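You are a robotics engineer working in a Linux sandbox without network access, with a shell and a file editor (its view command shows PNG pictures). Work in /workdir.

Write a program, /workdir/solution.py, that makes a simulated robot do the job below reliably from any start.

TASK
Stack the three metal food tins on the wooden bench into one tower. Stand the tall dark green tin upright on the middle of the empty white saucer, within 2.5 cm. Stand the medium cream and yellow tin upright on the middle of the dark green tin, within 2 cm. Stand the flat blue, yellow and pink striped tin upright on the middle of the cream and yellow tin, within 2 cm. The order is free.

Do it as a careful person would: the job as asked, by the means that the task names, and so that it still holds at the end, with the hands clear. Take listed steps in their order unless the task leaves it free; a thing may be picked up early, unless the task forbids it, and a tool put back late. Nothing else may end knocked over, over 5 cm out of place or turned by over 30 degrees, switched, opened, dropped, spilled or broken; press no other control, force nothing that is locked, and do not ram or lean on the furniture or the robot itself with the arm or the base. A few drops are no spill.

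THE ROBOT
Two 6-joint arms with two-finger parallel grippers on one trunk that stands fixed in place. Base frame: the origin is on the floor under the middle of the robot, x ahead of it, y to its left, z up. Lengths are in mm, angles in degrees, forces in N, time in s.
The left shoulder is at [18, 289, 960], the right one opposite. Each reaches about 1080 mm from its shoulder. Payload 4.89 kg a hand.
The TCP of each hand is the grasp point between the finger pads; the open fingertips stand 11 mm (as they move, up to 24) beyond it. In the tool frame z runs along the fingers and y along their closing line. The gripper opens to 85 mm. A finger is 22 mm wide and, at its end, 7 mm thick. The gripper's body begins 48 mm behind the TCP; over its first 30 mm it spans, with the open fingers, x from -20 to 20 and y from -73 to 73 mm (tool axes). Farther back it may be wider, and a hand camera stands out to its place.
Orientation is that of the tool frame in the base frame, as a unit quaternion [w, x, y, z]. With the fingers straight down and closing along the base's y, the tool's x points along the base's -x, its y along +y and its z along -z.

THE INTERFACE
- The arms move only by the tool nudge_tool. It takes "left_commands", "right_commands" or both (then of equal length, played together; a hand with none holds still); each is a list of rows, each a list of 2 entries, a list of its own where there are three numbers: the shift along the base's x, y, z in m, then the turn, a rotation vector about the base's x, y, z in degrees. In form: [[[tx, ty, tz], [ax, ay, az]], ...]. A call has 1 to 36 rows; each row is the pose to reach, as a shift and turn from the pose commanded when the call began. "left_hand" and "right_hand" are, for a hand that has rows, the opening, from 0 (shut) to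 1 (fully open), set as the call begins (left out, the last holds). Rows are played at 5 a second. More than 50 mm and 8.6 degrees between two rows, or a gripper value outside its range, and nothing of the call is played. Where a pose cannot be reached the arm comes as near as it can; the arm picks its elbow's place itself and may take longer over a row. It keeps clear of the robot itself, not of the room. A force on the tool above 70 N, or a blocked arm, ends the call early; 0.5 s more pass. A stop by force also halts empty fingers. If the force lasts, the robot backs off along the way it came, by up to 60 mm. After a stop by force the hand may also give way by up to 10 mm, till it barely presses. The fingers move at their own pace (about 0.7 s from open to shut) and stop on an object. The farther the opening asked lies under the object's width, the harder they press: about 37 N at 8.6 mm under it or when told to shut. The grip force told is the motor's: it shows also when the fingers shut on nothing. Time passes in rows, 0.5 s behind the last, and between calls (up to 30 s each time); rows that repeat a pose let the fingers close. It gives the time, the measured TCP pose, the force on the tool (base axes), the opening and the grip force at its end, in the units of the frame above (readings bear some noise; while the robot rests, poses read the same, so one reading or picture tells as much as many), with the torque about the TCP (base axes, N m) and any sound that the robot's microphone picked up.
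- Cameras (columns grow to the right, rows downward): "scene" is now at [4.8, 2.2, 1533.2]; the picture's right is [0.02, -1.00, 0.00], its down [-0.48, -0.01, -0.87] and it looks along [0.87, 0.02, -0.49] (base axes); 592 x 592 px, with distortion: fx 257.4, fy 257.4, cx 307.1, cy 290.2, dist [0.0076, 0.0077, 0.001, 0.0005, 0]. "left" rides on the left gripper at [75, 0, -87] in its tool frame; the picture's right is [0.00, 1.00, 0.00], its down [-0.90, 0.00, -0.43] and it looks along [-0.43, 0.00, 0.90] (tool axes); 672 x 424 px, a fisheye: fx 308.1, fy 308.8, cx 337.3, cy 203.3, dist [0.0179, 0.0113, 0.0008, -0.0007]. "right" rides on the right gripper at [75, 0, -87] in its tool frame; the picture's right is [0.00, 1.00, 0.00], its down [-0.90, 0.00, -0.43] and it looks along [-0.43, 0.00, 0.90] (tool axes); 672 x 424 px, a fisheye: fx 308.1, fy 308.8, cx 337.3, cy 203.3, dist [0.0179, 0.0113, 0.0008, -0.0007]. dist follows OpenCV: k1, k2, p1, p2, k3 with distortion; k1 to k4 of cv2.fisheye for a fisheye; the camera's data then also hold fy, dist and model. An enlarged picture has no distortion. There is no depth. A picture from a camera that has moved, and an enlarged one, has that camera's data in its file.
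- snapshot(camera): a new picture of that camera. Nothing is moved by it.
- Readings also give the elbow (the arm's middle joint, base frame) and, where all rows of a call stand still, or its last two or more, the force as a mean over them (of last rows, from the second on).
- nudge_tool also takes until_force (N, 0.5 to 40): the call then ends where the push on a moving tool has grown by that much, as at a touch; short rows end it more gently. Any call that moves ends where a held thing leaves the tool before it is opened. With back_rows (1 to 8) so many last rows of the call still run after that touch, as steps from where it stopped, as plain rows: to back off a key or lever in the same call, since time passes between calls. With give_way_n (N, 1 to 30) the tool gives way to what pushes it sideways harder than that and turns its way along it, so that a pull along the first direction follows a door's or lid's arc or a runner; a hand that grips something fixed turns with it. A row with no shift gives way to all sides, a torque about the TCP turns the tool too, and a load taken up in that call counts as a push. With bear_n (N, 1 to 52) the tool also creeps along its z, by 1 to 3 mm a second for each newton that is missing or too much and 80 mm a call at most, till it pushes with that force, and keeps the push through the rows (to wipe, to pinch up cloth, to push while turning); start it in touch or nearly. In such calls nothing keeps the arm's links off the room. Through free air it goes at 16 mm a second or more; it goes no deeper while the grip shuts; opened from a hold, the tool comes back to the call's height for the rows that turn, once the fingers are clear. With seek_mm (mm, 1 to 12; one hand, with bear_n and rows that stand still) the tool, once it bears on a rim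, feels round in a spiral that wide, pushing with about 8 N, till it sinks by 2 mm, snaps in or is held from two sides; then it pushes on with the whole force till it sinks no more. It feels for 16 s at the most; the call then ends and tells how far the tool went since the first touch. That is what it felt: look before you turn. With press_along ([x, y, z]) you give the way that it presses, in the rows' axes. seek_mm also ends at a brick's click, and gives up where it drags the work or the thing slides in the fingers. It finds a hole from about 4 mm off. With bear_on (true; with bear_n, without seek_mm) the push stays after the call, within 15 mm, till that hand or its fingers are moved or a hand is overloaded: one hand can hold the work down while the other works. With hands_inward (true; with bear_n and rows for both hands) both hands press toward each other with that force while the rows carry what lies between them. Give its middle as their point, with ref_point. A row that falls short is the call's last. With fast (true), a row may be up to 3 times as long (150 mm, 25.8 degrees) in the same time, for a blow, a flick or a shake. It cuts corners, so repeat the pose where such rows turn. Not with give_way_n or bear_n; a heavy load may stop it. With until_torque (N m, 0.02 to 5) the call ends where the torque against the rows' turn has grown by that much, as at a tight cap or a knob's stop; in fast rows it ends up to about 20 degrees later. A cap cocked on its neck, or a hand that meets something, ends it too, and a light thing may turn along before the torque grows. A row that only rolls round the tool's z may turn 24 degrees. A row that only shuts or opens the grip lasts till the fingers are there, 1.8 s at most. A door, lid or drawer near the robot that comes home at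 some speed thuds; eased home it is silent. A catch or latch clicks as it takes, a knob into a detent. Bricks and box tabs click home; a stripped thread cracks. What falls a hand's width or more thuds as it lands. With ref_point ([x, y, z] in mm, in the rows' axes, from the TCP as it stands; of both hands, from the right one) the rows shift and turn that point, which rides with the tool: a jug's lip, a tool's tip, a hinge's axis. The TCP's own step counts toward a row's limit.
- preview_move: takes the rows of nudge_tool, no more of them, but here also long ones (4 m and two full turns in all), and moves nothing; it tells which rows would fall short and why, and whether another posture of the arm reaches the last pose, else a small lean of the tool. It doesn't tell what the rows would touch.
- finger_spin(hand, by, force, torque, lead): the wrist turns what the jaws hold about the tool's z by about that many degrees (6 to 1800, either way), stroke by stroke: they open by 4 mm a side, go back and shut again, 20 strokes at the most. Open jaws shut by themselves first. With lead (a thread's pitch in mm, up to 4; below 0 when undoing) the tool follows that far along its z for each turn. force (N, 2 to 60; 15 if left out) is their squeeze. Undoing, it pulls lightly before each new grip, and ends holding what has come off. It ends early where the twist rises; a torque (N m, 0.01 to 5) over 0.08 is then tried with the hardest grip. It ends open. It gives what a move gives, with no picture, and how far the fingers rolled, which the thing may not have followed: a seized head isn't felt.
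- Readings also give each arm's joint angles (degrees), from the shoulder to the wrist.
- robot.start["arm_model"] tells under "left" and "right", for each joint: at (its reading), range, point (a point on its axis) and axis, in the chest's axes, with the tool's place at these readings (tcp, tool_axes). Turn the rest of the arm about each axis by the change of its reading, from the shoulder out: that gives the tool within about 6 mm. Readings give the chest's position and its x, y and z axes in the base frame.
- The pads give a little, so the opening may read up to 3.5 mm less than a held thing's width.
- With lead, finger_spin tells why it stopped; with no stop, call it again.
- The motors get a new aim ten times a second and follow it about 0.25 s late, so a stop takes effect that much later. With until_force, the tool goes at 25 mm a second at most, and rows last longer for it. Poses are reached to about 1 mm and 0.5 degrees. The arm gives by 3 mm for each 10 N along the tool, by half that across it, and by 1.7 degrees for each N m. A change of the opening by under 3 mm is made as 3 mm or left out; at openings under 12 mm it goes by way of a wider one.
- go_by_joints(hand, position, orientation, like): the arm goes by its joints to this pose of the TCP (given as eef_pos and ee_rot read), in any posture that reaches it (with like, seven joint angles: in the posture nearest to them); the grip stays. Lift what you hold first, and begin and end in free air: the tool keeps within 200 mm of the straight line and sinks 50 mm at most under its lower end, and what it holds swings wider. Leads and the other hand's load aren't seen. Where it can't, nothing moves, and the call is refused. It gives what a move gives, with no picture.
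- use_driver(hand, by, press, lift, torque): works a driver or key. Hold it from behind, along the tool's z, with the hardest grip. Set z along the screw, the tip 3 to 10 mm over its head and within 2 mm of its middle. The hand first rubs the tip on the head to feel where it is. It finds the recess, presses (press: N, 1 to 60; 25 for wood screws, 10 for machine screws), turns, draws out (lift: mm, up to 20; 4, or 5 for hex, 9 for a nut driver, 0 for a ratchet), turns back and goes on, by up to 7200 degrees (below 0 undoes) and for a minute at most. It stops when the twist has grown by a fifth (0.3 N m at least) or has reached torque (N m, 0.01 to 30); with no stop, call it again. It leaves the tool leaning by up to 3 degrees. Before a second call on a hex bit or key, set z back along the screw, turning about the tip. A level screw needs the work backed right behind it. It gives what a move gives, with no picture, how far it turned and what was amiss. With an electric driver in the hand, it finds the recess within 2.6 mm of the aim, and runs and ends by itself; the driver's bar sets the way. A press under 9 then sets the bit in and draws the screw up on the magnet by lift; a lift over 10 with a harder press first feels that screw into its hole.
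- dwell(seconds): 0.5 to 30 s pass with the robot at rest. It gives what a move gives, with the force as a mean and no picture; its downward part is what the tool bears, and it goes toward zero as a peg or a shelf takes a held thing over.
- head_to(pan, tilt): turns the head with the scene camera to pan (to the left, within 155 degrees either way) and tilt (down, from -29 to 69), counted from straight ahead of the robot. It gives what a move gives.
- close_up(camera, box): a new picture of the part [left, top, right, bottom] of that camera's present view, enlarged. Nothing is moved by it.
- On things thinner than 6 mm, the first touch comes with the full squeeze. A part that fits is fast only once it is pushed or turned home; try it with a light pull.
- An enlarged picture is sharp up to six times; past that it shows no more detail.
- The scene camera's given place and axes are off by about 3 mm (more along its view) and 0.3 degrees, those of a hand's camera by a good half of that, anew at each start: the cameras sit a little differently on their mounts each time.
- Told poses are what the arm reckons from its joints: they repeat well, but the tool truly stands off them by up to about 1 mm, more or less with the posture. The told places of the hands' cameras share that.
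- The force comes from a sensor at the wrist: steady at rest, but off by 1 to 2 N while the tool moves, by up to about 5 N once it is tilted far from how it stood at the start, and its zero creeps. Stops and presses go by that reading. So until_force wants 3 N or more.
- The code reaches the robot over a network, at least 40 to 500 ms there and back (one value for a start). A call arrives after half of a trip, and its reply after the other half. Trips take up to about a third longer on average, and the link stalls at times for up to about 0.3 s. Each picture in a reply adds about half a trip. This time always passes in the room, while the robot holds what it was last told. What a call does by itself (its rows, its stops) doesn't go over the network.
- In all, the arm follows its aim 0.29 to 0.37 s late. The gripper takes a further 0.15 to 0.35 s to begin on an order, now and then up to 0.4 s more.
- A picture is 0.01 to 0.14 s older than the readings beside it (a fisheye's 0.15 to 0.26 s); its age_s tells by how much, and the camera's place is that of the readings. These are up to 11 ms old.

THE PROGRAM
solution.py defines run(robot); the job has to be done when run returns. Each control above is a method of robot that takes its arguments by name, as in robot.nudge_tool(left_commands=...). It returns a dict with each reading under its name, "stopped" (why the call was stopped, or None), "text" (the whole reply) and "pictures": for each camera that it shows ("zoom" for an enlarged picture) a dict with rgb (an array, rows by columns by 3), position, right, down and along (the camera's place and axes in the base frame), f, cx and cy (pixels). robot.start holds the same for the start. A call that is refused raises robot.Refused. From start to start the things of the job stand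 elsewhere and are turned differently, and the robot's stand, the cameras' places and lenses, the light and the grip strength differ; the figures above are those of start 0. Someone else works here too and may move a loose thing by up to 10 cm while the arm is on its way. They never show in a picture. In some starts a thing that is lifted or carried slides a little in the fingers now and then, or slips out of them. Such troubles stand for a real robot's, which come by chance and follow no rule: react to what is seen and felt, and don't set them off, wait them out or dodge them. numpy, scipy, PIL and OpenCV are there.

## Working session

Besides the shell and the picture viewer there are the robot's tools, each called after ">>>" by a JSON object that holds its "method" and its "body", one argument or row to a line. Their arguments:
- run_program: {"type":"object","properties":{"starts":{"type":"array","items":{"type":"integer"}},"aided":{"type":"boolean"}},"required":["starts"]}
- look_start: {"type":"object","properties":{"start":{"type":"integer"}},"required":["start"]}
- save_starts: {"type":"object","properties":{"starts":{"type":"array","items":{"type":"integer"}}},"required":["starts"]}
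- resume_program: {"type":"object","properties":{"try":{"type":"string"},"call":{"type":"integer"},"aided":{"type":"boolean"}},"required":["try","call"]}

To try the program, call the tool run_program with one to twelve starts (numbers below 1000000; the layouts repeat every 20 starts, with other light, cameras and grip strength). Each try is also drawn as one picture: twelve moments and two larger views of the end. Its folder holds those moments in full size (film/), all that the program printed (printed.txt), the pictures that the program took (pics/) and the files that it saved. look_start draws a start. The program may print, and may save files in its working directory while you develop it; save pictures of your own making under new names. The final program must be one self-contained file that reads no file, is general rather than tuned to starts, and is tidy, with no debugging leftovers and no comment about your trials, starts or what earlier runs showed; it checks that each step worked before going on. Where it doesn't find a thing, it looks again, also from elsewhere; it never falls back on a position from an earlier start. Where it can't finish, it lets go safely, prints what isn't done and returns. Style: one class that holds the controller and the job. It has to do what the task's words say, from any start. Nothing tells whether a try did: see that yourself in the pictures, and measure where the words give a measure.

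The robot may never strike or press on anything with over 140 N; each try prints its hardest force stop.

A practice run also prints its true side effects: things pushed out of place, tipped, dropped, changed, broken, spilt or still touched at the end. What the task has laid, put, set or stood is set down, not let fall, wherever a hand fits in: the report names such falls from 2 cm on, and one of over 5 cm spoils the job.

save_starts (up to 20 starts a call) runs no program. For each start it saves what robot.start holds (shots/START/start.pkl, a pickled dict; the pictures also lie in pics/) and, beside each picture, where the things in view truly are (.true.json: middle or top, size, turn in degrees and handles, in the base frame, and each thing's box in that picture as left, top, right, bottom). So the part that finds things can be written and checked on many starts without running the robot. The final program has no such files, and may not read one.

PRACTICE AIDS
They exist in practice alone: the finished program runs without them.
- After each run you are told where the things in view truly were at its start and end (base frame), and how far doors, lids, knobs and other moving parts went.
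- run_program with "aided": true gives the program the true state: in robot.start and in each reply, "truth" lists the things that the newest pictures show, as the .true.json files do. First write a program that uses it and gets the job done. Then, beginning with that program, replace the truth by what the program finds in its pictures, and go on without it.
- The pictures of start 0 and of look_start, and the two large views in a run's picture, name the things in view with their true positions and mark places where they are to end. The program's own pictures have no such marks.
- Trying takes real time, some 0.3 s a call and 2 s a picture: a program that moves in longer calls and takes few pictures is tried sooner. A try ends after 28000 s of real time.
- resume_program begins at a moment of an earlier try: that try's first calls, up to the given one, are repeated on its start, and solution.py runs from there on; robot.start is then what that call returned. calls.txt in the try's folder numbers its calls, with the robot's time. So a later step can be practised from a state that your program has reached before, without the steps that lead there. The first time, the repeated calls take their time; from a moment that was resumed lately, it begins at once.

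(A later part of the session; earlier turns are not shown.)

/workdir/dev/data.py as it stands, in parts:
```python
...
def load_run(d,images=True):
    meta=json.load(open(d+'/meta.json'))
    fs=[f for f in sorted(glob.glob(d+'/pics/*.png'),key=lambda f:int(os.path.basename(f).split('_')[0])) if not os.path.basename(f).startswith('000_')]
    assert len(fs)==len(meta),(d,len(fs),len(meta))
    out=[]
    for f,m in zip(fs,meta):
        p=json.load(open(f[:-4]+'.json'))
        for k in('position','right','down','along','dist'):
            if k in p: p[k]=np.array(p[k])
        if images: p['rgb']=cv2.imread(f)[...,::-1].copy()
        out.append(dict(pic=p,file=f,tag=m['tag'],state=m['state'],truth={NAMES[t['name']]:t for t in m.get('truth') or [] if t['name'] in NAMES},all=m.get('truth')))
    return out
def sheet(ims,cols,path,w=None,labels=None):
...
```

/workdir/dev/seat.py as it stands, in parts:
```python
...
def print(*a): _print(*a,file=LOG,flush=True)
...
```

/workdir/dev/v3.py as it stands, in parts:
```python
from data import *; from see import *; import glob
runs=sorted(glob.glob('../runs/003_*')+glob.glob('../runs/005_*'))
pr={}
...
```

```bash
cd /workdir/dev; cat > see.py <<'E'
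import cv2
import numpy as np

BENCH = 880.0
RADIUS = {"saucer": 60.0, "green": 37.5, "cream": 34.0, "flat": 35.5}
HEIGHT = {"saucer": 16.0, "green": 80.0, "cream": 60.0, "flat": 36.0}
WOOD = (180, 130, 65)
LABEL = {
    "green": [(68, (226, 203, 125))] + [(z, (38, 56, 26)) for z in (57, 35, 15)],
    "cream": [(50, (115, 57, 15))] + [(z, (206, 179, 130)) for z in (41, 27, 10)],
    "flat": [(28, (38, 35, 40)), (22, (167, 121, 31)), (17, (167, 121, 31)), (11, (152, 97, 55))],
}

def ring(radius, z, angles):
    if np.isscalar(angles):
        angles = np.linspace(0, 2 * np.pi, angles, endpoint=False)
    parts = np.broadcast_arrays(radius * np.cos(angles), radius * np.sin(angles), z)
    return np.stack(parts, -1).astype(np.float32)

def grid(centre, span, step):
    sx, sy = np.broadcast_to(span, 2)
    return np.mgrid[-sx:sx + 0.01:step, -sy:sy + 0.01:step, 0:1].reshape(3, -1).T + centre

def project(view, points):
    axes = np.float32([view["right"], view["down"], view["along"]])
    x, y, z = np.moveaxis((points - np.float32(view["position"])) @ axes.T, -1, 0)
    if view.get("model") == "fisheye":
        off_axis = np.hypot(x, y) + 1e-6
        angle = np.arctan2(off_axis, z)
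        scale = angle * np.polyval([*view["dist"][::-1], 1], angle ** 2) / off_axis
    else:
        scale = 1 / np.maximum(z, 1)
    u = view["cx"] + view["f"] * x * scale
    v = view["cy"] + view.get("fy", view["f"]) * y * scale
    return np.stack([u, v], -1).astype(np.float32)

def tones(rgb):
    r, g, b = np.moveaxis(np.log(np.asarray(rgb, np.float32) + 10), -1, 0)
    return np.stack([g / 0.6, (r - g) / 0.16, (g - b) / 0.26], -1)

def make_view(picture):
    rgb = cv2.GaussianBlur(picture["rgb"].astype(np.float32), (0, 0), 0.8)
    pixels = rgb[::4, ::4].reshape(-1, 3)
    r, g, b = pixels.T
    warm = pixels[(r > g) & (g > 1.2 * b) & (g > 0.6 * r)]
    if len(warm) > 100:
        rgb *= WOOD / np.median(warm[warm[:, 1] >= np.percentile(warm[:, 1], 40)], axis=0)
    return dict(picture, tones=np.dstack([tones(rgb), np.ones(rgb.shape[:2], np.float32)]))

def without(view, name, foot):
    points = np.concatenate([ring(RADIUS[name] + 1, z, 32) for z in (0, HEIGHT[name])]) + foot
    hull = cv2.convexHull(np.round(project(view, points)).astype(np.int32))
    return dict(view, tones=cv2.fillConvexPoly(view["tones"].copy(), hull, (0, 0, 0, 0)))

def sample(view, points):
    values = cv2.remap(view["tones"], project(view, points), None, cv2.INTER_LINEAR)
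    return values[..., :3], values[..., 3] > 0.99

def cues(view, name, feet, gap, covered=False):
    radius, height = RADIUS[name], HEIGHT[name]
    feet = np.float32(feet)[:, None]

    def paleness(tone):
        excess = (tone - [8.7 if name == "saucer" else 8.0, 0.6, 0.7]) * [-1, 1, 1]
        return np.exp(-0.5 * (np.maximum(excess, 0) ** 2).sum(-1))

    def contrast(a, b):
        square = ((a - b) ** 2).sum(-1)
        return square / (square + 0.6)

    out = []
    if not covered:
        top, seen = sample(view, feet + np.concatenate([ring(0.35 * radius, height, 6), ring(0.75 * radius, height, 12)]))
        out.append((1, paleness(top), seen))
        trim = 3.5 if name == "saucer" else 0
        inner, seen = sample(view, feet + ring(radius - trim - gap, height, 36))
        outer, seen_outer = sample(view, feet + ring(radius + gap, height, 36))
        out.append((1, np.clip(1.5 * (paleness(inner) - paleness(outer)), 0, 1), seen & seen_outer))
        out.append((1, contrast(inner, outer), seen & seen_outer))
    if name in LABEL:
        dx, dy, _ = np.moveaxis(np.float32(view["position"]) - feet, -1, 0)
        facing = np.arctan2(dy, dx)
        half = np.arccos(radius / np.maximum(np.hypot(dx, dy), radius))
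        side_on = half > 0.6
        fan = facing + half * np.linspace(-0.7, 0.7, 7)
        heights, colours = zip(*LABEL[name])
        wall, seen = sample(view, feet + ring(radius - 1.5, np.repeat(heights, 7), np.tile(fan, len(heights))))
        out.append((2, np.exp(-0.5 * ((wall - np.repeat(tones(colours), 7, axis=0)) ** 2).sum(-1)), seen & side_on))
        angles = np.hstack([facing + half * np.repeat([-1, 1], 5), fan])
        heights = np.r_[np.tile(np.linspace(0.1, 0.9, 5) * height, 2), np.zeros(7)]
        inner, seen = sample(view, feet + ring(radius - 1 - gap, heights, angles))
        outer, seen_outer = sample(view, feet + ring(radius - 1 + gap, heights, angles))
        out.append((1, contrast(inner, outer), seen & seen_outer & side_on))
    return out

def likeness(view, name, feet, gap, covered=False):
    C = cues(view, name, feet, gap, covered)
    logs = [np.log(((match * seen).mean(1) + 0.03) / (seen.mean(1) + 0.1)) for _, match, seen in C]
    return np.exp(np.average(logs, axis=0, weights=[c[0] for c in C]))

def peaks(view, name, centre, span, covered=False, n=4):
    feet = grid(centre, span, 5)
    scores = likeness(view, name, feet, 3.5, covered)
    found = []
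    for _ in range(n):
        foot = feet[scores.argmax()]
        scores[np.linalg.norm(feet - foot, axis=1) < 25] = 0
        for reach, step, gap in ((6, 1.5, 2.0), (1.5, 0.5, 1.5)):
            near = grid(foot, reach, step)
            fine = likeness(view, name, near, gap, covered)
            foot = near[fine.argmax()]
        found.append((float(fine.max()), foot))
    return found
E
cat > ev2.py <<'E'
from data import *; from see import *; import glob,time,sys
from multiprocessing import Pool
cv2.setNumThreads(1)
runs=sorted(glob.glob('../runs/003_*')+glob.glob('../runs/005_*'))
SUP={'green':'saucer','cream':'green','flat':'cream'}
def foot(t,k): return np.array(t['centre'])-[0,0,HEIGHT[k]/2]
def one(d):
    out=[]; L=load_run(d); bias={}
    def ev(key,x,v,k,span,covered=False,ref=0):
        if k not in x['truth'] or x['truth'][k]['tilt']>6: return
        c=foot(x['truth'][k],k); P=peaks(v,k,c+[1.3,2.1,0],span,covered)
        good=max([p for p in P if np.linalg.norm(p[1]-c)<25],key=lambda p:p[0],default=(0,c)); bad=max([p[0] for p in P if np.linalg.norm(p[1]-c)>=40],default=0)
        e=(good[1]-c)[:2]-ref
        out.append((key+' '+k,good[0],bad,*e,x['file'],[(m*s).sum()/max(1,s.sum()) for _,m,s in cues(v,k,[good[1]],1.5,covered)])); return e
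    for i,x in enumerate(L):
        w=x['tag'].split(); hand=x['pic'].get('model')=='fisheye'; T=x['truth']
        if w[0]=='scene' or (w[0]=='lost'): continue
        v=make_view(x['pic'])
        if w[0]=='survey' and i<4:
            for k in T:
                u=project(v,np.array(T[k]['centre']))
                if 70<u[0]<522:
                    e=ev('survey',x,v,k,(200,290))
                    if k=='saucer': bias=e
        elif hand and w[0] in('hover','low','placed','gripped'): ev('H '+w[0],x,v,w[1],120 if w[0]!='gripped' else 30)
        elif hand and w[0]=='lifted' and w[1] in T and SUP[w[1]] in T:
            if np.linalg.norm(np.subtract(T[w[1]]['centre'],T[SUP[w[1]]]['centre'])[:2])<230: ev('H beside',x,without(v,w[1],foot(T[w[1]],w[1])),SUP[w[1]],120)
        elif not hand and w[0]=='lowered' and w[1] in T: ev('S lowered',x,without(v,w[1],foot(T[w[1]],w[1])+[*bias,0]*np.array(0)),SUP[w[1]],120,ref=bias)
        elif w[0]=='end' and 'flat' in T and T['flat']['centre'][2]>1030:
            for k in('flat','cream','green','saucer'):
                e=ev('S end',x,v,k,120,k in('cream','green'),ref=bias); v=without(v,k,foot(T[k],k)+[*(e+bias),0])
    return out
if __name__=='__main__':
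    R={}
    for o in Pool(2).map(one,runs):
        for r in o: R.setdefault(r[0],[]).append(r[1:])
    np.set_printoptions(precision=2,suppress=True,linewidth=200)
    for k in sorted(R):
        a=np.array([r[:4] for r in R[k]]); t=np.array([r[5] for r in R[k]])
        print(f"{k:18s} n={len(a):2d} good {a[:,0].min():.2f}/{np.median(a[:,0]):.2f} bad {a[:,1].max():.2f} gap {(a[:,0]-a[:,1]).min():.2f} err mean {a[:,2:].mean(0).round(1)} sd {a[:,2:].std(0).round(1)} max {np.linalg.norm(a[:,2:],axis=1).max():.1f} min terms {t.min(0)}",R[k][a[:,0].argmin()][4][8:])
E
time python3 ev2.py
```

```text
H beside cream     n=12 good 0.44/0.63 bad 0.43 gap 0.03 err mean [ 1.3 -4.2] sd [2.4 2.9] max 12.7 min terms [0.   0.   0.   0.63 0.5 ] 005_start11/pics/089_left.png
H beside green     n=24 good 0.33/0.43 bad 0.39 gap 0.00 err mean [0.3 0.4] sd [1.2 3.7] max 9.9 min terms [0.59 0.39 0.36 0.12 0.34] 005_start20/pics/053_right.png
H gripped cream    n=25 good 0.53/0.72 bad 0.00 gap 0.53 err mean [-0.3  0.1] sd [1.3 1.7] max 4.5 min terms [0.57 0.3  0.68 0.6  0.53] 005_start20/pics/050_right.png
H gripped flat     n=26 good 0.48/0.68 bad 0.00 gap 0.48 err mean [ 0.7 -0.9] sd [1.5 1.7] max 4.9 min terms [0.56 0.29 0.51 0.54 0.51] 005_start13/pics/081_left.png
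H gripped green    n=26 good 0.49/0.61 bad 0.00 gap 0.49 err mean [-0.1  0.6] sd [1.6 1.6] max 4.5 min terms [0.63 0.28 0.52 0.24 0.46] 005_start12/pics/028_right.png
H hover cream      n=26 good 0.52/0.66 bad 0.46 gap 0.16 err mean [-0.8 -0.3] sd [1.1 1.7] max 4.0 min terms [0.7  0.58 0.65 0.44 0.45] 005_start20/pics/043_right.png
H hover flat       n=27 good 0.43/0.50 bad 0.35 gap 0.09 err mean [-0.6 -1.4] sd [1.3 1.5] max 4.3 min terms [0.68 0.64 0.69 0.19 0.44] 005_start19/pics/101_left.png
H hover green      n=34 good 0.42/0.50 bad 0.33 gap 0.13 err mean [-0.4  0.4] sd [1.2 1.2] max 3.1 min terms [0.65 0.58 0.62 0.18 0.57] 005_start15/pics/020_right.png
H low cream        n=26 good 0.56/0.72 bad 0.44 gap 0.16 err mean [-0.8 -0.3] sd [1.  1.6] max 4.5 min terms [0.75 0.53 0.71 0.55 0.47] 005_start20/pics/046_right.png
H low flat         n=27 good 0.50/0.62 bad 0.38 gap 0.16 err mean [-0.7 -0.4] sd [3.7 3.4] max 24.0 min terms [0.71 0.45 0.62 0.37 0.43] 005_start13/pics/077_left.png
H low green        n=34 good 0.26/0.55 bad 0.36 gap -0.02 err mean [-0.5  0.7] sd [1.7 4.6] max 22.0 min terms [0.52 0.1  0.21 0.19 0.32] 005_start18/pics/015_right.png
H placed cream     n=21 good 0.00/0.70 bad 0.43 gap -0.30 err mean [-0.  -0.5] sd [1.5 1.8] max 4.7 min terms [0. 0. 0. 0. 0.] 003_start3/pics/087_left.png
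H placed flat      n=20 good 0.00/0.52 bad 0.34 gap -0.27 err mean [-0.4 -0.6] sd [1.7 1.3] max 4.0 min terms [0.2  0.01 0.01 0.13 0.01] 003_start3/pics/115_left.png
H placed green     n=22 good 0.29/0.45 bad 0.35 gap 0.01 err mean [0.1 0.1] sd [1.4 1.4] max 4.5 min terms [0.48 0.29 0.38 0.15 0.3 ] 005_start15/pics/045_right.png
S end cream        n=19 good 0.62/0.74 bad 0.62 gap 0.01 err mean [5.3 1. ] sd [4.9 1.3] max 25.4 min terms [0.68 0.61] 003_start10/pics/140_zoom.png
S end flat         n=19 good 0.58/0.66 bad 0.41 gap 0.21 err mean [2.9 0.6] sd [2.3 0.9] max 7.6 min terms [0.92 0.46 0.46 0.47 0.56] 003_start4/pics/100_zoom.png
S end green        n=19 good 0.46/0.54 bad 0.42 gap 0.05 err mean [8.6 1.6] sd [8.8 2. ] max 30.8 min terms [0.41 0.43] 003_start9/pics/108_zoom.png
S end saucer       n=19 good 0.80/0.83 bad 0.34 gap 0.47 err mean [-2.4 -0.3] sd [1.3 0.5] max 5.0 min terms [0.83 0.91 0.87] 003_start7/pics/098_zoom.png
S lowered cream    n=20 good 0.00/0.73 bad 0.51 gap -0.30 err mean [2.7 0.2] sd [2.2 0.8] max 6.2 min terms [0.41 0.   0.   0.14 0.  ] 003_start3/pics/110_zoom.png
S lowered green    n=20 good 0.53/0.65 bad 0.39 gap 0.19 err mean [3.6 0.2] sd [2. 1.] max 7.3 min terms [0.62 0.61 0.61 0.37 0.42] 003_start7/pics/061_zoom.png
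S lowered saucer   n=22 good 0.82/0.84 bad 0.47 gap 0.37 err mean [-1.  0.] sd [0.9 0.6] max 3.5 min terms [0.8  0.95 0.89] 003_start9/pics/039_zoom.png
survey cream       n=22 good 0.71/0.77 bad 0.59 gap 0.20 err mean [-2.  -0.5] sd [3.9 4.4] max 13.2 min terms [0.92 0.84 0.76 0.69 0.5 ] 003_start1/pics/007_zoom.png
survey flat        n=23 good 0.59/0.68 bad 0.41 gap 0.25 err mean [-0.9 -1.6] sd [4.5 4.2] max 15.2 min terms [0.87 0.56 0.63 0.57 0.44] 003_start1/pics/006_zoom.png
survey green       n=22 good 0.64/0.72 bad 0.46 gap 0.25 err mean [-2.7 -0. ] sd [4.3 5.2] max 14.2 min terms [0.95 0.71 0.72 0.45 0.53] 005_start12/pics/008_zoom.png
survey saucer      n=22 good 0.88/0.90 bad 0.75 gap 0.15 err mean [-4.6 -1.5] sd [4.2 4.1] max 16.6 min terms [1.   0.96 0.85] 003_start10/pics/007_zoom.png
real	0m24.194s
user	0m43.388s
sys	0m2.030s
```

```bash
cd /workdir/dev; cat > v4.py <<'E'
from data import *; from see import *; import glob
runs=sorted(glob.glob('../runs/003_*')+glob.glob('../runs/005_*'))
def foot(t,k): return np.array(t['centre'])-[0,0,HEIGHT[k]/2]
W={'green':37,'cream':33,'flat':34}
pr={}
for d in runs:
    for i,x in enumerate(load_run(d)):
        w=x['tag'].split(); hand=x['pic'].get('model')=='fisheye'
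        if not((hand and w[0] in('hover','low')) or (w[0]=='survey' and i<4)): continue
        v=make_view(x['pic'])
        for k in W:
            if k not in x['truth'] or x['truth'][k]['tilt']>3: continue
            c=foot(x['truth'][k],k)
            if c[2]>882: continue
            u=project(v,c)
            if not(90<u[0]<x['pic']['rgb'].shape[1]-90 and 50<u[1]<(300 if hand else 540)): continue
            f=grid(c,18 if not hand else 5,1); C=cues(v,k,f,1.5); c=f[sum(m.mean(1) for _,m,_ in C[1:3]).argmax()]
            dd=v['position']-c; az=np.arctan2(dd[1],dd[0]); half=np.arccos(min(1,W[k]/np.hypot(*dd[:2])))
            z=np.arange(0,HEIGHT[k]+1,2.)
            key=k+(' scene' if not hand else ' steep' if np.hypot(*dd[:2])<100 else ' side')
            pr.setdefault(key,[]).append(sample(v,np.float32(c+ring(W[k],z[:,None],az+half*np.linspace(-.6,.6,15))))[0])
np.set_printoptions(linewidth=250,suppress=True,precision=1)
for k in sorted(pr):
    v=np.median(pr[k],2); print(k,len(v)); 
    for j in range(3): print(' '.join('%4.1f'%q for q in np.median(v,0)[:,j]))
    print(' '.join('%4.1f'%q for q in np.linalg.norm(np.percentile(v,84,0)-np.percentile(v,16,0),axis=1)/2))
    print(' '.join('%4d'%(2*q) for q in range(v.shape[1])))
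E
python3 v4.py
```

```text
cream scene 21
 7.8  7.7  7.6  7.3  7.8  8.6  8.7  8.6  8.5  8.5  8.5  8.5  8.6  8.8  8.7  8.7  8.7  8.6  8.7  8.7  8.7  8.8  8.7  7.8  7.3  7.2  7.1  7.2  7.6  7.9  8.3
 2.1  1.9  1.9  2.2  1.8  1.1  1.0  1.1  1.4  1.4  1.4  1.4  1.2  0.9  0.9  0.9  0.8  0.9  0.9  0.9  0.8  0.8  1.0  2.1  3.1  3.8  3.8  3.4  2.4  1.6  1.0
 2.2  1.9  1.7  1.9  1.7  1.3  1.3  1.8  2.4  3.0  3.1  2.7  2.0  1.5  1.3  1.3  1.2  1.2  1.2  1.2  1.2  1.1  1.1  1.9  3.0  3.6  3.6  3.4  2.3  1.6  0.9
 0.2  0.2  0.2  0.4  0.5  0.2  0.2  0.3  0.6  0.6  0.7  0.6  0.4  0.2  0.2  0.2  0.2  0.4  0.4  0.4  0.3  0.1  0.3  0.7  0.9  1.2  1.0  0.5  0.3  0.3  0.3
   0    2    4    6    8   10   12   14   16   18   20   22   24   26   28   30   32   34   36   38   40   42   44   46   48   50   52   54   56   58   60
cream side 44
 7.7  7.5  7.4  7.3  7.4  7.8  8.0  8.0  8.0  8.0  8.0  8.1  8.1  8.2  8.2  8.2  8.2  8.2  8.3  8.3  8.3  8.3  8.1  7.5  6.8  6.8  6.8  7.0  7.6  8.0  8.3
 2.2  2.2  2.3  2.4  2.3  1.9  1.8  1.8  2.0  2.1  2.1  1.9  1.8  1.7  1.6  1.6  1.5  1.5  1.5  1.5  1.5  1.5  1.8  2.6  3.8  4.1  4.0  3.5  2.6  2.0  1.3
 2.3  2.3  2.3  2.4  2.3  2.1  2.2  2.5  2.9  3.3  3.4  3.1  2.6  2.3  2.1  2.1  2.0  2.0  2.0  2.0  2.0  1.9  2.0  2.5  3.3  3.4  3.5  3.4  2.7  2.0  1.3
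 0.4  0.3  0.4  0.4  0.5  0.4  0.3  0.4  0.4  0.5  0.6  0.4  0.5  0.3  0.3  0.3  0.3  0.4  0.4  0.3  0.3  0.2  0.4  0.7  0.7  0.6  0.6  0.6  0.4  0.4  0.3
   0    2    4    6    8   10   12   14   16   18   20   22   24   26   28   30   32   34   36   38   40   42   44   46   48   50   52   54   56   58   60
cream steep 52
 8.0  8.1  8.3  8.4  8.5  8.5  8.6  8.6  8.6  8.6  8.7  8.7  8.7  8.7  8.7  8.7  8.7  8.7  8.6  8.5  8.5  8.4  8.0  7.8  7.7  7.7  7.7  7.9  8.2  8.3  8.3
 1.9  1.7  1.5  1.4  1.3  1.2  1.2  1.1  1.1  1.1  1.0  1.0  1.0  0.9  0.9  0.9  0.9  1.0  1.0  1.1  1.3  1.5  2.0  2.3  2.5  2.6  2.4  2.0  1.4  1.1  1.0
 2.2  2.0  1.9  1.8  1.9  1.9  1.9  2.0  2.0  1.9  1.8  1.6  1.5  1.4  1.3  1.3  1.2  1.3  1.2  1.3  1.4  1.5  1.8  2.0  2.2  2.4  2.2  1.7  1.2  1.0  1.0
 0.5  0.6  0.7  0.7  0.6  0.5  0.4  0.4  0.4  0.5  0.5  0.4  0.4  0.4  0.4  0.4  0.4  0.4  0.5  0.5  0.5  0.7  1.0  1.3  1.2  1.0  1.0  1.0  0.8  0.5  0.3
   0    2    4    6    8   10   12   14   16   18   20   22   24   26   28   30   32   34   36   38   40   42   44   46   48   50   52   54   56   58   60
flat scene 21
 7.5  7.5  7.6  7.4  8.0  8.1  8.0  8.0  8.2  8.3  8.2  8.3  8.2  7.7  6.6  6.7  7.3  7.7  8.2
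 2.2  1.8  1.6  1.8  1.8  2.2  2.4  2.3  2.1  1.9  1.8  1.7  1.6  1.4  0.9  1.3  1.7  1.7  1.0
 2.3  1.7  1.4  2.2  2.5  2.3  1.9  2.1  3.2  4.1  4.8  4.7  3.5  2.3  0.7  0.6  1.4  1.6  1.1
 0.3  0.3  0.3  0.4  0.3  0.4  0.3  0.4  0.6  0.5  0.6  0.7  0.5  0.5  0.9  0.7  0.4  0.4  0.2
   0    2    4    6    8   10   12   14   16   18   20   22   24   26   28   30   32   34   36
flat side 1
 7.7  7.5  7.4  7.3  7.3  7.4  7.9  8.1  8.5  8.5  8.3  8.3  8.3  8.5  8.5  8.5  8.7  8.8  8.7
 1.8  1.6  1.5  1.0  1.0  0.8  0.8  0.6  0.6  0.7  0.7  0.7  0.7  0.6  0.7  0.7  0.6  0.6  0.6
 2.3  1.7  1.6  1.0  1.0  1.0  1.0  1.0  1.0  1.0  1.0  1.0  1.0  1.0  1.0  1.0  1.0  1.0  1.0
 0.0  0.0  0.0  0.0  0.0  0.0  0.0  0.0  0.0  0.0  0.0  0.0  0.0  0.0  0.0  0.0  0.0  0.0  0.0
   0    2    4    6    8   10   12   14   16   18   20   22   24   26   28   30   32   34   36
flat steep 53
 7.9  7.9  8.0  8.1  8.2  8.2  8.3  8.4  8.4  8.3  8.3  8.2  8.1  8.0  8.0  8.0  8.1  8.3  8.3
 2.1  2.1  2.1  2.0  2.0  1.9  1.9  1.8  1.7  1.7  1.6  1.6  1.5  1.5  1.4  1.4  1.3  1.1  1.0
 2.4  2.4  2.4  2.4  2.3  2.4  2.5  2.7  2.9  2.9  2.9  2.8  2.4  2.0  1.6  1.3  1.2  1.1  1.1
 0.3  0.3  0.3  0.3  0.4  0.4  0.5  0.6  0.7  0.7  0.6  0.6  0.7  0.8  0.6  0.6  0.5  0.4  0.3
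   0    2    4    6    8   10   12   14   16   18   20   22   24   26   28   30   32   34   36
green scene 22
 7.8  7.7  8.0  8.5  8.8  8.1  7.1  6.9  6.9  7.0  7.2  7.1  7.0  7.0  6.9  7.0  7.1  7.1  7.2  7.1  7.1  7.1  7.1  7.6  7.9  8.0  7.9  8.2  7.5  7.1  7.5  8.7  9.0  8.9  8.9  8.9  9.0  8.9  8.3  7.9  8.4
 2.0  1.9  1.4  1.0  0.7  0.5 -0.6 -1.8 -2.1 -1.8 -1.3 -0.6  0.2  0.3  0.4  0.3  0.3 -0.0 -1.6 -2.0 -2.3 -2.4 -2.1 -0.7 -0.0 -0.0  0.0  0.0 -0.6 -1.7 -0.5  0.3  0.6  0.6  0.7  0.7  0.7  0.8  1.2  1.5  0.8
 2.2  2.1  1.8  1.6  1.6  1.9  2.5  2.4  2.2  2.1  2.0  1.6  1.5  1.7  1.8  1.8  1.9  1.7  2.0  2.2  2.3  2.3  2.4  2.2  1.8  2.1  2.0  1.7  2.2  2.7  2.5  1.6  1.6  1.8  1.8  1.7  1.7  1.7  1.9  1.8  0.8
 0.2  0.2  0.3  0.3  0.2  0.6  0.8  0.5  0.6  1.0  1.8  1.8  1.8  2.1  2.4  1.8  1.8  1.8  1.7  1.1  0.4  0.4  0.7  1.3  1.5  1.6  1.6  1.5  1.2  0.5  0.8  0.3  0.2  0.2  0.2  0.2  0.2  0.2  0.3  0.4  0.4
   0    2    4    6    8   10   12   14   16   18   20   22   24   26   28   30   32   34   36   38   40   42   44   46   48   50   52   54   56   58   60   62   64   66   68   70   72   74   76   78   80
green side 6
 7.6  7.6  7.7  7.9  8.0  7.6  7.3  7.0  7.2  7.4  7.6  7.6  7.8  7.5  7.5  7.6  8.1  7.8  7.8  7.4  7.1  7.2  7.5  8.0  8.0  8.1  8.0  8.2  7.7  7.2  8.0  8.4  8.6  8.3  8.2  8.4  8.5  8.4  8.1  8.0  8.3
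 2.1  1.9  1.6  1.4  1.1  0.7  0.2 -0.4 -0.1 -0.1 -0.0  0.0  0.4  0.5  0.6  0.7  0.7  0.6  0.4  0.2 -0.6 -0.9 -0.4  0.3  0.5  0.8  0.6  0.6  0.2 -0.5  0.6  1.0  1.0  0.9  0.9  0.9  1.0  1.2  1.7  1.5  0.9
 2.5  2.5  2.4  2.2  2.2  2.4  2.4  2.5  2.3  2.4  2.2  1.6  1.5  1.5  1.7  1.6  1.5  1.7  1.9  2.1  2.4  2.5  2.5  2.2  2.3  2.4  2.3  2.1  2.3  2.7  2.3  1.9  1.9  2.1  2.1  1.9  1.9  2.0  2.3  1.6  1.0
 1.2  1.3  1.0  0.9  0.9  0.9  0.5  0.5  0.8  1.2  1.1  1.0  1.1  1.2  1.3  1.0  0.9  0.9  1.0  0.9  1.1  1.2  1.0  0.8  0.6  0.7  0.7  0.4  0.8  1.3  0.8  0.5  0.7  0.8  0.8  0.8  0.7  0.8  1.0  0.9  0.4
   0    2    4    6    8   10   12   14   16   18   20   22   24   26   28   30   32   34   36   38   40   42   44   46   48   50   52   54   56   58   60   62   64   66   68   70   72   74   76   78   80
green steep 62
 8.1  8.0  8.0  8.0  8.0  7.9  7.8  7.8  7.8  7.7  7.5  7.5  7.4  7.3  7.2  7.3  7.3  7.3  7.3  7.3  7.3  7.3  7.4  7.6  7.8  7.9  7.9  7.9  7.8  8.0  8.2  8.3  8.5  8.6  8.6  8.6  8.6  8.5  8.4  8.3  8.3
 1.8  1.6  1.5  1.4  1.3  1.1  1.0  0.8  0.7  0.5  0.4  0.3  0.2  0.1  0.1 -0.0 -0.0  0.0 -0.2 -0.3 -0.3 -0.2  0.1  0.2  0.4  0.4  0.4  0.4  0.5  0.5  0.6  0.7  0.8  0.8  0.8  0.9  0.9  1.0  1.0  1.0  1.0
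 2.2  2.2  2.1  2.1  2.1  2.1  2.1  2.1  2.1  2.1  2.2  2.3  2.3  2.3  2.3  2.3  2.3  2.3  2.3  2.3  2.3  2.4  2.3  2.2  2.3  2.2  2.2  2.2  2.2  2.2  2.0  1.8  1.8  1.7  1.7  1.6  1.6  1.6  1.5  1.3  1.1
 0.4  0.5  0.5  0.5  0.6  0.8  0.9  0.9  1.1  1.2  1.4  1.7  1.8  1.9  2.0  1.9  1.7  1.4  1.3  1.1  1.0  0.9  0.9  0.9  0.9  0.9  0.8  0.7  0.8  0.9  0.7  0.6  0.4  0.3  0.3  0.3  0.3  0.4  0.5  0.5  0.4
   0    2    4    6    8   10   12   14   16   18   20   22   24   26   28   30   32   34   36   38   40   42   44   46   48   50   52   54   56   58   60   62   64   66   68   70   72   74   76   78   80
```

```bash
cd /workdir/dev; cat > v5.py <<'E'
from data import *
F=['005_start20/pics/053_right.png','005_start15/pics/045_right.png','005_start11/pics/089_left.png','005_start18/pics/015_right.png','005_start19/pics/101_left.png','005_start15/pics/020_right.png']
sheet([cv2.imread('../runs/'+f)[...,::-1] for f in F],2,'/tmp/a.jpg',labels=F)
E
python3 v5.py
```

```text
(no output)
```

View /tmp/a.jpg

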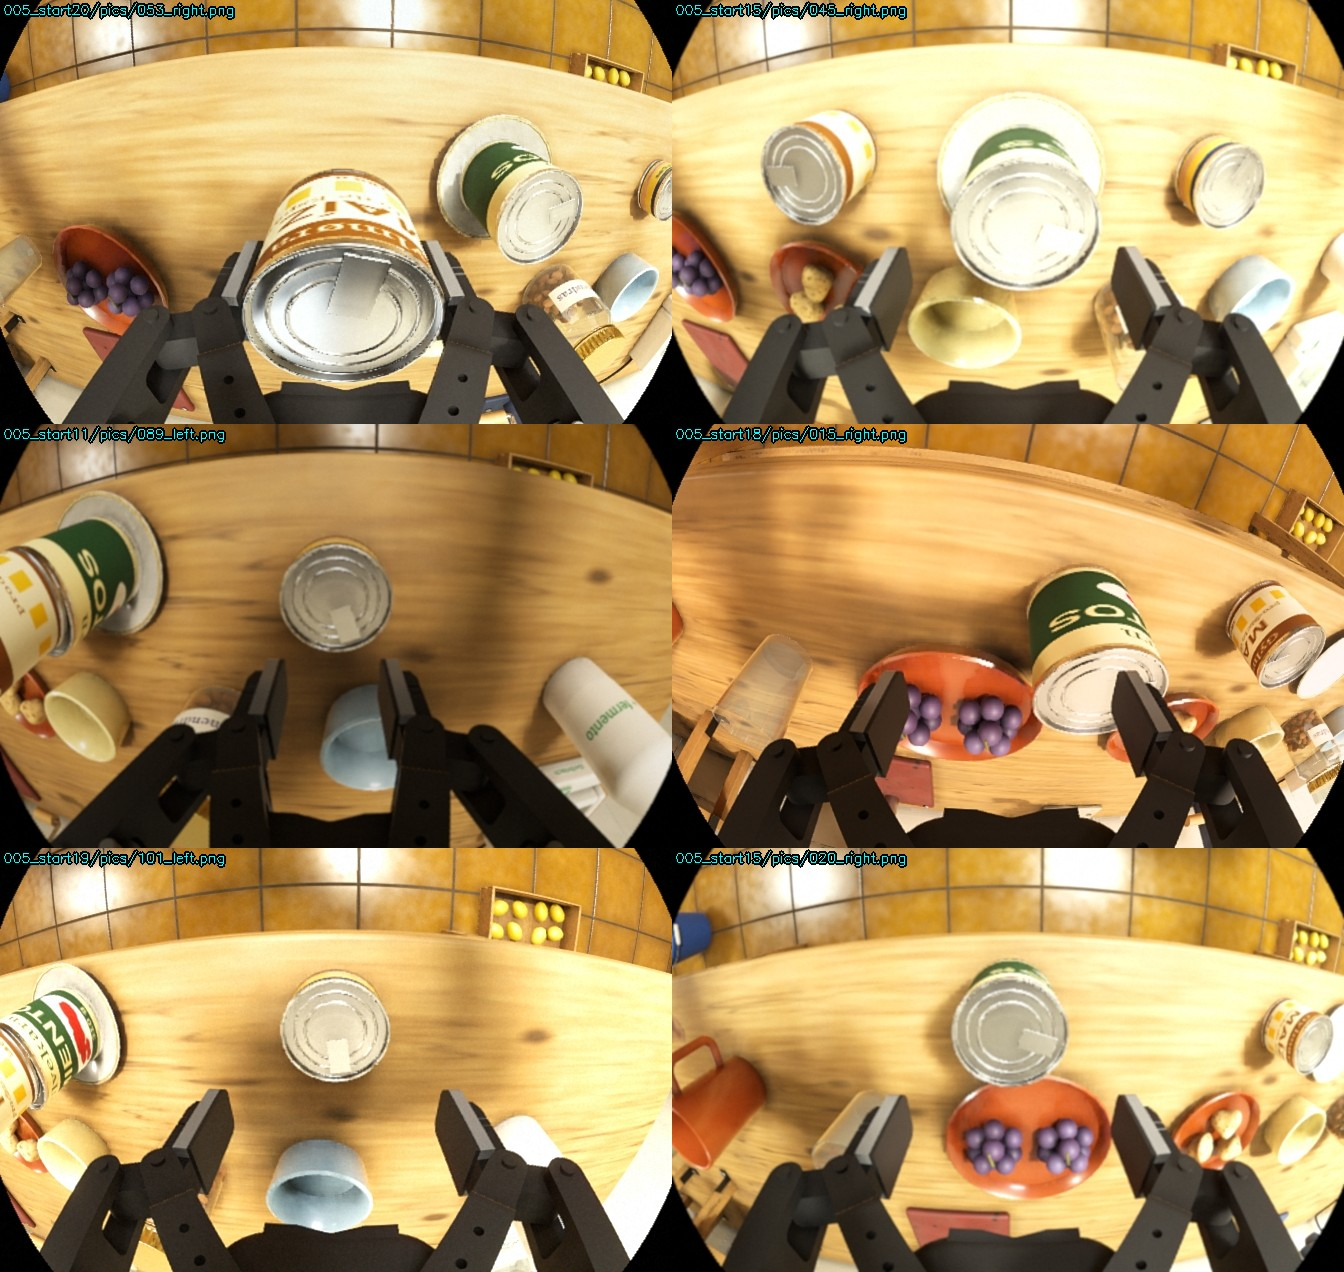

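```bash
cd /workdir/dev; cat > v6.py <<'E'
from data import *; from see import *
def foot(t,k): return np.array(t['centre'])-[0,0,HEIGHT[k]/2]
np.set_printoptions(linewidth=250,suppress=True,precision=1)
x=[x for x in load_run('../runs/005_start20') if '053_' in x['file']][0]
v=make_view(x['pic']); c=foot(x['truth']['green'],'green'); print(x['truth']['green'])
s,f=peaks(v,'green',c,20)[0]; print(s,f-c)
for w,m,se in cues(v,'green',[f],1.5): print(m[0],se.mean())
im=cv2.resize(x['pic']['rgb'],None,fx=4,fy=4,interpolation=cv2.INTER_CUBIC)
for z in(0,15,35,57,68,80):
    for u in project(v,ring(36,z,60)+f): cv2.circle(im,(int(u[0]*4+2),int(u[1]*4+2)),1,(255,0,255),-1)
cv2.imwrite('/tmp/a.jpg',im[400:1150,1650:2450,::-1])
dd=v['position']-f; az=np.arctan2(dd[1],dd[0])
print(sample(v,np.float32(f+ring(36,np.array([15,35,57,68])[:,None],az+np.linspace(-.8,.8,5))))[0].reshape(4,-1)); print(tones([(38,56,26),(226,203,125)]))
E
python3 v6.py
```

```text
{'name': 'tin of red peppers', 'centre': [735.0, 27.0, 925.0], 'size': [74.0, 74.0, 80.0], 'yaw': -161.0, 'tilt': 0, 'foot_top_z': [885.0, 965.0]}
0.33137939505497654 [0.5 1.  0. ]
[0.7 0.6 0.6 0.6 0.6 0.7 0.6 0.7 0.5 0.5 0.6 0.5 0.5 0.6 0.6 0.6 0.6 0.6] 1.0
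[0.4 0.4 0.5 0.4 0.4 0.2 0.2 0.2 0.2 0.3 0.3 0.4 0.4 0.3 0.4 0.5 0.4 0.4 0.4 0.3 0.6 0.5 0.3 0.1 0.2 0.4 0.6 0.8 0.8 0.8 0.7 0.6 0.6 0.6 0.5 0.5] 1.0
[0.6 0.6 0.7 0.7 0.6 0.5 0.3 0.3 0.3 0.4 0.4 0.5 0.4 0.3 0.4 0.6 0.5 0.5 0.3 0.2 0.5 0.4 0.2 0.1 0.1 0.3 0.6 0.8 0.9 0.8 0.8 0.6 0.7 0.7 0.7 0.6] 1.0
[0.8 0.8 0.6 0.2 0.  0.  0.  0.  0.1 0.1 0.  0.  0.  0.  0.2 0.3 0.3 0.2 0.1 0.1 0.  0.1 0.3 0.2 0.1 0.1 0.  0. ] 1.0
[0.1 0.7 0.3 0.5 0.5 0.5 0.5 0.6 0.3 0.7 0.2 0.2 0.1 0.1 0.1 0.3 0.3] 1.0
[[ 7.2 -0.2  2.4  6.9 -0.2  2.4  6.7  0.   2.4  6.5  0.5  2.3  6.4  0.7  2.5]
 [ 7.3 -0.4  2.6  7.  -0.5  2.7  6.7 -0.1  2.6  6.6  0.2  2.6  6.5  0.6  2.5]
 [ 7.6  0.6  2.5  7.   0.1  3.   6.6  0.5  3.   6.4  1.5  3.2  6.8  2.1  3.4]
 [ 8.5  1.1  1.6  8.4  1.3  1.9  8.1  1.9  2.7  7.8  2.6  3.5  7.8  2.5  3.6]]
[[ 7.  -2.   2.3]
 [ 8.9  0.6  1.8]]
```

View /tmp/a.jpg

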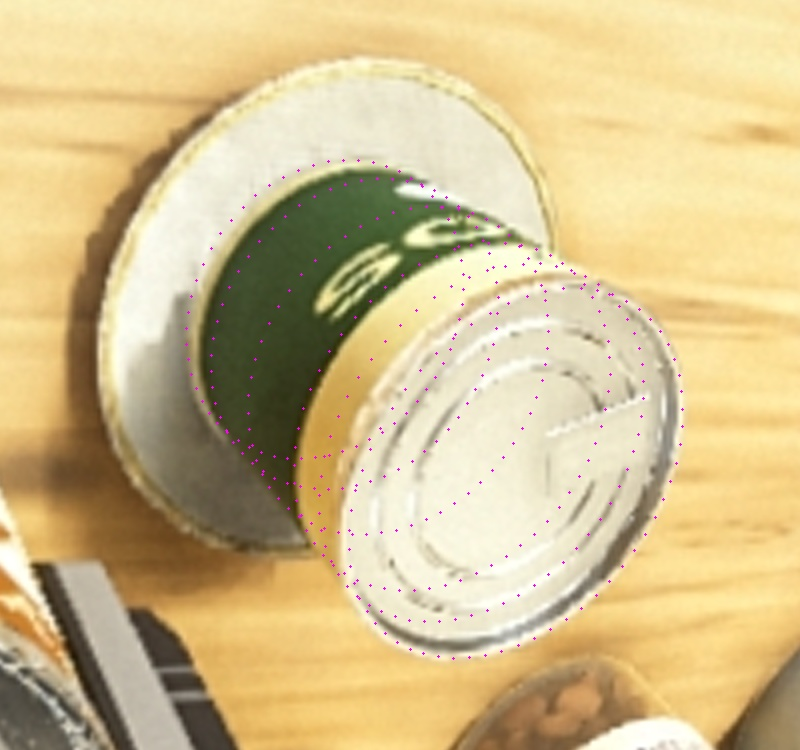

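```bash
cd /workdir/dev; cat > v7.py <<'E'
from data import *; from see import *; import glob
runs=sorted(glob.glob('../runs/003_*')+glob.glob('../runs/005_*'))
def foot(t,k): return np.array(t['centre'])-[0,0,HEIGHT[k]/2]
A=[]
for d in runs:
    for i,x in enumerate(load_run(d)):
        w=x['tag'].split(); hand=x['pic'].get('model')=='fisheye'
        if w[0] not in('hover','low','placed','survey'): continue
        rgb=x['pic']['rgb'].astype(np.float32); p=rgb[::4,::4].reshape(-1,3); r,g,b=p.T; warm=p[(r>g)&(g>1.2*b)&(g>.6*r)]
        wood=np.median(warm[warm[:,1]>=np.percentile(warm[:,1],40)],0)
        k=w[1] if len(w)>1 else 'cream'
        if k not in x['truth']: continue
        c=foot(x['truth'][k],k); u=project(x['pic'],(c+np.concatenate([ring(8,HEIGHT[k],12),ring(18,HEIGHT[k],12)]))[None])
        if u.min()<0 or u.max()>590: continue
        lid=np.median(cv2.remap(rgb,u,None,cv2.INTER_LINEAR)[0],0)
        A.append([hand,*wood,*tones(wood),*tones(lid)])
A=np.array(A); np.set_printoptions(linewidth=250,suppress=True,precision=2)
for h in(0,1):
  for lo in range(90,230,20):
    m=(A[:,0]==h)&(A[:,2]>=lo)&(A[:,2]<lo+20)
    if m.sum()>2: D=A[m,4:7]-A[m,7:10]; print(h,lo,m.sum(),'wood',A[m,1:4].mean(0),A[m,4:7].mean(0),A[m,5:7].std(0),'lid',A[m,7:10].mean(0),A[m,7:10].std(0),'diff',D.mean(0),D.std(0))
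E
python3 v7.py
```

```text
0 110 30 wood [162.3  120.97  62.13] [8.12 1.71 2.3 ] [0.19 0.1 ] lid [8.37 0.27 0.53] [0.39 0.3  0.29] diff [-0.25  1.44  1.77] [0.37 0.23 0.29]
0 130 29 wood [183.59 137.76  71.38] [8.32 1.69 2.3 ] [0.21 0.09] lid [8.62 0.3  0.51] [0.21 0.27 0.31] diff [-0.3   1.39  1.79] [0.22 0.24 0.31]
0 150 35 wood [207.09 160.51  85.49] [8.56 1.51 2.23] [0.17 0.1 ] lid [8.85 0.33 0.6 ] [0.17 0.14 0.18] diff [-0.28  1.17  1.63] [0.16 0.14 0.17]
0 170 10 wood [220.4 175.7  97.7] [8.71 1.35 2.1 ] [0.12 0.11] lid [9.   0.27 0.55] [0.04 0.11 0.11] diff [-0.3   1.08  1.54] [0.03 0.04 0.05]
1 110 9 wood [164.22 124.67  69.  ] [8.17 1.61 2.05] [0.12 0.11] lid [8.4  0.41 0.58] [0.2  0.21 0.25] diff [-0.23  1.2   1.48] [0.19 0.18 0.19]
1 130 34 wood [180.56 139.26  76.91] [8.34 1.53 2.08] [0.13 0.1 ] lid [8.64 0.31 0.57] [0.17 0.25 0.3 ] diff [-0.3   1.22  1.51] [0.19 0.24 0.27]
1 150 67 wood [203.11 160.88  92.09] [8.57 1.38 1.98] [0.18 0.14] lid [8.69 0.3  0.48] [0.27 0.24 0.24] diff [-0.12  1.08  1.51] [0.27 0.23 0.22]
1 170 81 wood [221.25 179.2  105.4 ] [8.74 1.25 1.91] [0.21 0.15] lid [8.86 0.27 0.48] [0.32 0.24 0.16] diff [-0.13  0.99  1.42] [0.31 0.18 0.17]
1 190 34 wood [242.76 198.26 119.18] [8.9  1.21 1.84] [0.17 0.16] lid [8.95 0.32 0.52] [0.24 0.19 0.13] diff [-0.05  0.89  1.32] [0.23 0.18 0.2 ]
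1 210 9 wood [246.33 211.56 135.33] [9.   0.91 1.63] [0.16 0.2 ] lid [9.06 0.19 0.42] [0.17 0.2  0.16] diff [-0.06  0.72  1.21] [0.18 0.1  0.14]
```

```bash
cd /workdir/dev; python3 - <<'E'
s=open('see.py').read()
a=s.index('    pixels = rgb[::4'); b=s.index('def without')
s=s[:a]+'''    r, g, b = rgb[::4, ::4].reshape(-1, 3).T
    wood = g[(r > g) & (g > 1.2 * b) & (g > 0.6 * r)]
    if len(wood) > 100:
        rgb *= WOOD[1] / np.percentile(wood, 70)
    return dict(picture, tones=np.dstack([tones(rgb), np.ones(rgb.shape[:2], np.float32)]))

'''+s[b:]
s=s.replace("8.0, 0.6, 0.7]","8.0, 0.3, 0.55]")
open('see.py','w').write(s)
E
cat > v8.py <<'E'
exec(open('v4.py').read().split('np.set_print')[0])
Z={'green':(68,57,41,15),'cream':(51,42,28,11),'flat':(29,22,18,12)}
np.set_printoptions(linewidth=250,suppress=True,precision=1)
for k in sorted(pr):
    if len(pr[k])<3: continue
    v=np.array(pr[k]); print(k,len(v))
    for z in Z[k.split()[0]]:
        t=((v[:,z//2]+v[:,(z+1)//2])/2).reshape(-1,3); m=np.median(t,0); g=np.exp(m[0]*.6)
        print('  ',z,m,(np.percentile(t,84,0)-np.percentile(t,16,0))/2,'rgb',np.round([g*np.exp(m[1]*.16)-10,g-10,g/np.exp(m[2]*.26)-10]))
E
python3 v8.py
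```

```text
cream scene 21
   51 [7.1 3.4 3.5] [0.5 0.9 1. ] rgb [113.  62.  19.]
   42 [8.8 0.5 1. ] [0.2 0.3 0.2] rgb [207. 189. 144.]
   28 [8.7 0.7 1.2] [0.2 0.3 0.2] rgb [191. 170. 122.]
   11 [8.6 0.8 1.2] [0.3 0.3 0.2] rgb [188. 165. 119.]
cream side 44
   51 [6.8 3.4 3. ] [0.4 0.7 0.6] rgb [92. 49. 17.]
   42 [8.3 0.9 1.4] [0.2 0.3 0.4] rgb [162. 138.  94.]
   28 [8.2 1.  1.6] [0.3 0.5 0.5] rgb [152. 127.  80.]
   11 [7.9 1.3 1.7] [0.4 0.5 0.5] rgb [133. 106.  65.]
cream steep 52
   51 [7.8 1.8 1.7] [0.4 0.8 0.8] rgb [131.  96.  57.]
   42 [8.3 1.  1.1] [0.4 0.6 0.4] rgb [159. 134.  99.]
   28 [8.7 0.3 0.8] [0.2 0.3 0.4] rgb [181. 171. 137.]
   11 [8.5 0.6 1.4] [0.2 0.4 0.7] rgb [176. 158. 106.]
flat scene 21
   29 [6.6 0.8 0.4] [0.4 0.7 0.9] rgb [51. 44. 38.]
   22 [8.1 1.5 4.5] [0.5 0.4 0.7] rgb [153. 118.  30.]
   18 [8.2 1.6 3.8] [0.3 0.4 0.6] rgb [163. 124.  40.]
   12 [7.8 2.2 1.7] [0.4 0.4 0.3] rgb [142.  97.  59.]
flat steep 53
   29 [7.9 0.8 1. ] [0.4 0.4 0.5] rgb [122. 106.  80.]
   22 [8.1 1.1 2.3] [0.3 0.3 0.6] rgb [147. 123.  62.]
   18 [8.3 1.2 2.5] [0.2 0.3 0.8] rgb [167. 137.  66.]
   12 [8.3 1.4 2.1] [0.2 0.4 0.5] rgb [168. 133.  73.]
green scene 22
   68 [8.9 0.5 1.7] [0.3 0.3 0.2] rgb [214. 197. 123.]
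   57 [ 7.3 -1.4  2.3] [0.4 0.9 0.3] rgb [53. 68. 33.]
   41 [ 7.1 -2.4  2.2] [0.2 0.6 0.2] rgb [37. 59. 29.]
   15 [ 6.9 -1.9  2.2] [0.2 1.  0.3] rgb [37. 54. 26.]
green side 6
   68 [8.5 0.5 1.5] [0.4 0.5 0.9] rgb [168. 155. 102.]
   57 [ 7.6 -0.5  2. ] [0.8 1.1 0.9] rgb [77. 84. 46.]
   41 [ 7.2 -1.1  2. ] [0.9 1.3 0.5] rgb [53. 64. 34.]
   15 [ 7.1 -0.4  2. ] [0.6 0.9 0.5] rgb [55. 60. 31.]
green steep 62
   68 [8.5 0.3 1.2] [0.2 0.3 0.5] rgb [166. 158. 114.]
   57 [ 7.9 -0.1  1.7] [0.6 0.6 0.5] rgb [106. 108.  66.]
   41 [ 7.4 -0.7  1.9] [0.5 0.9 0.4] rgb [66. 75. 42.]
   15 [7.8 0.2 1.6] [0.5 0.9 0.6] rgb [103.  99.  62.]
```

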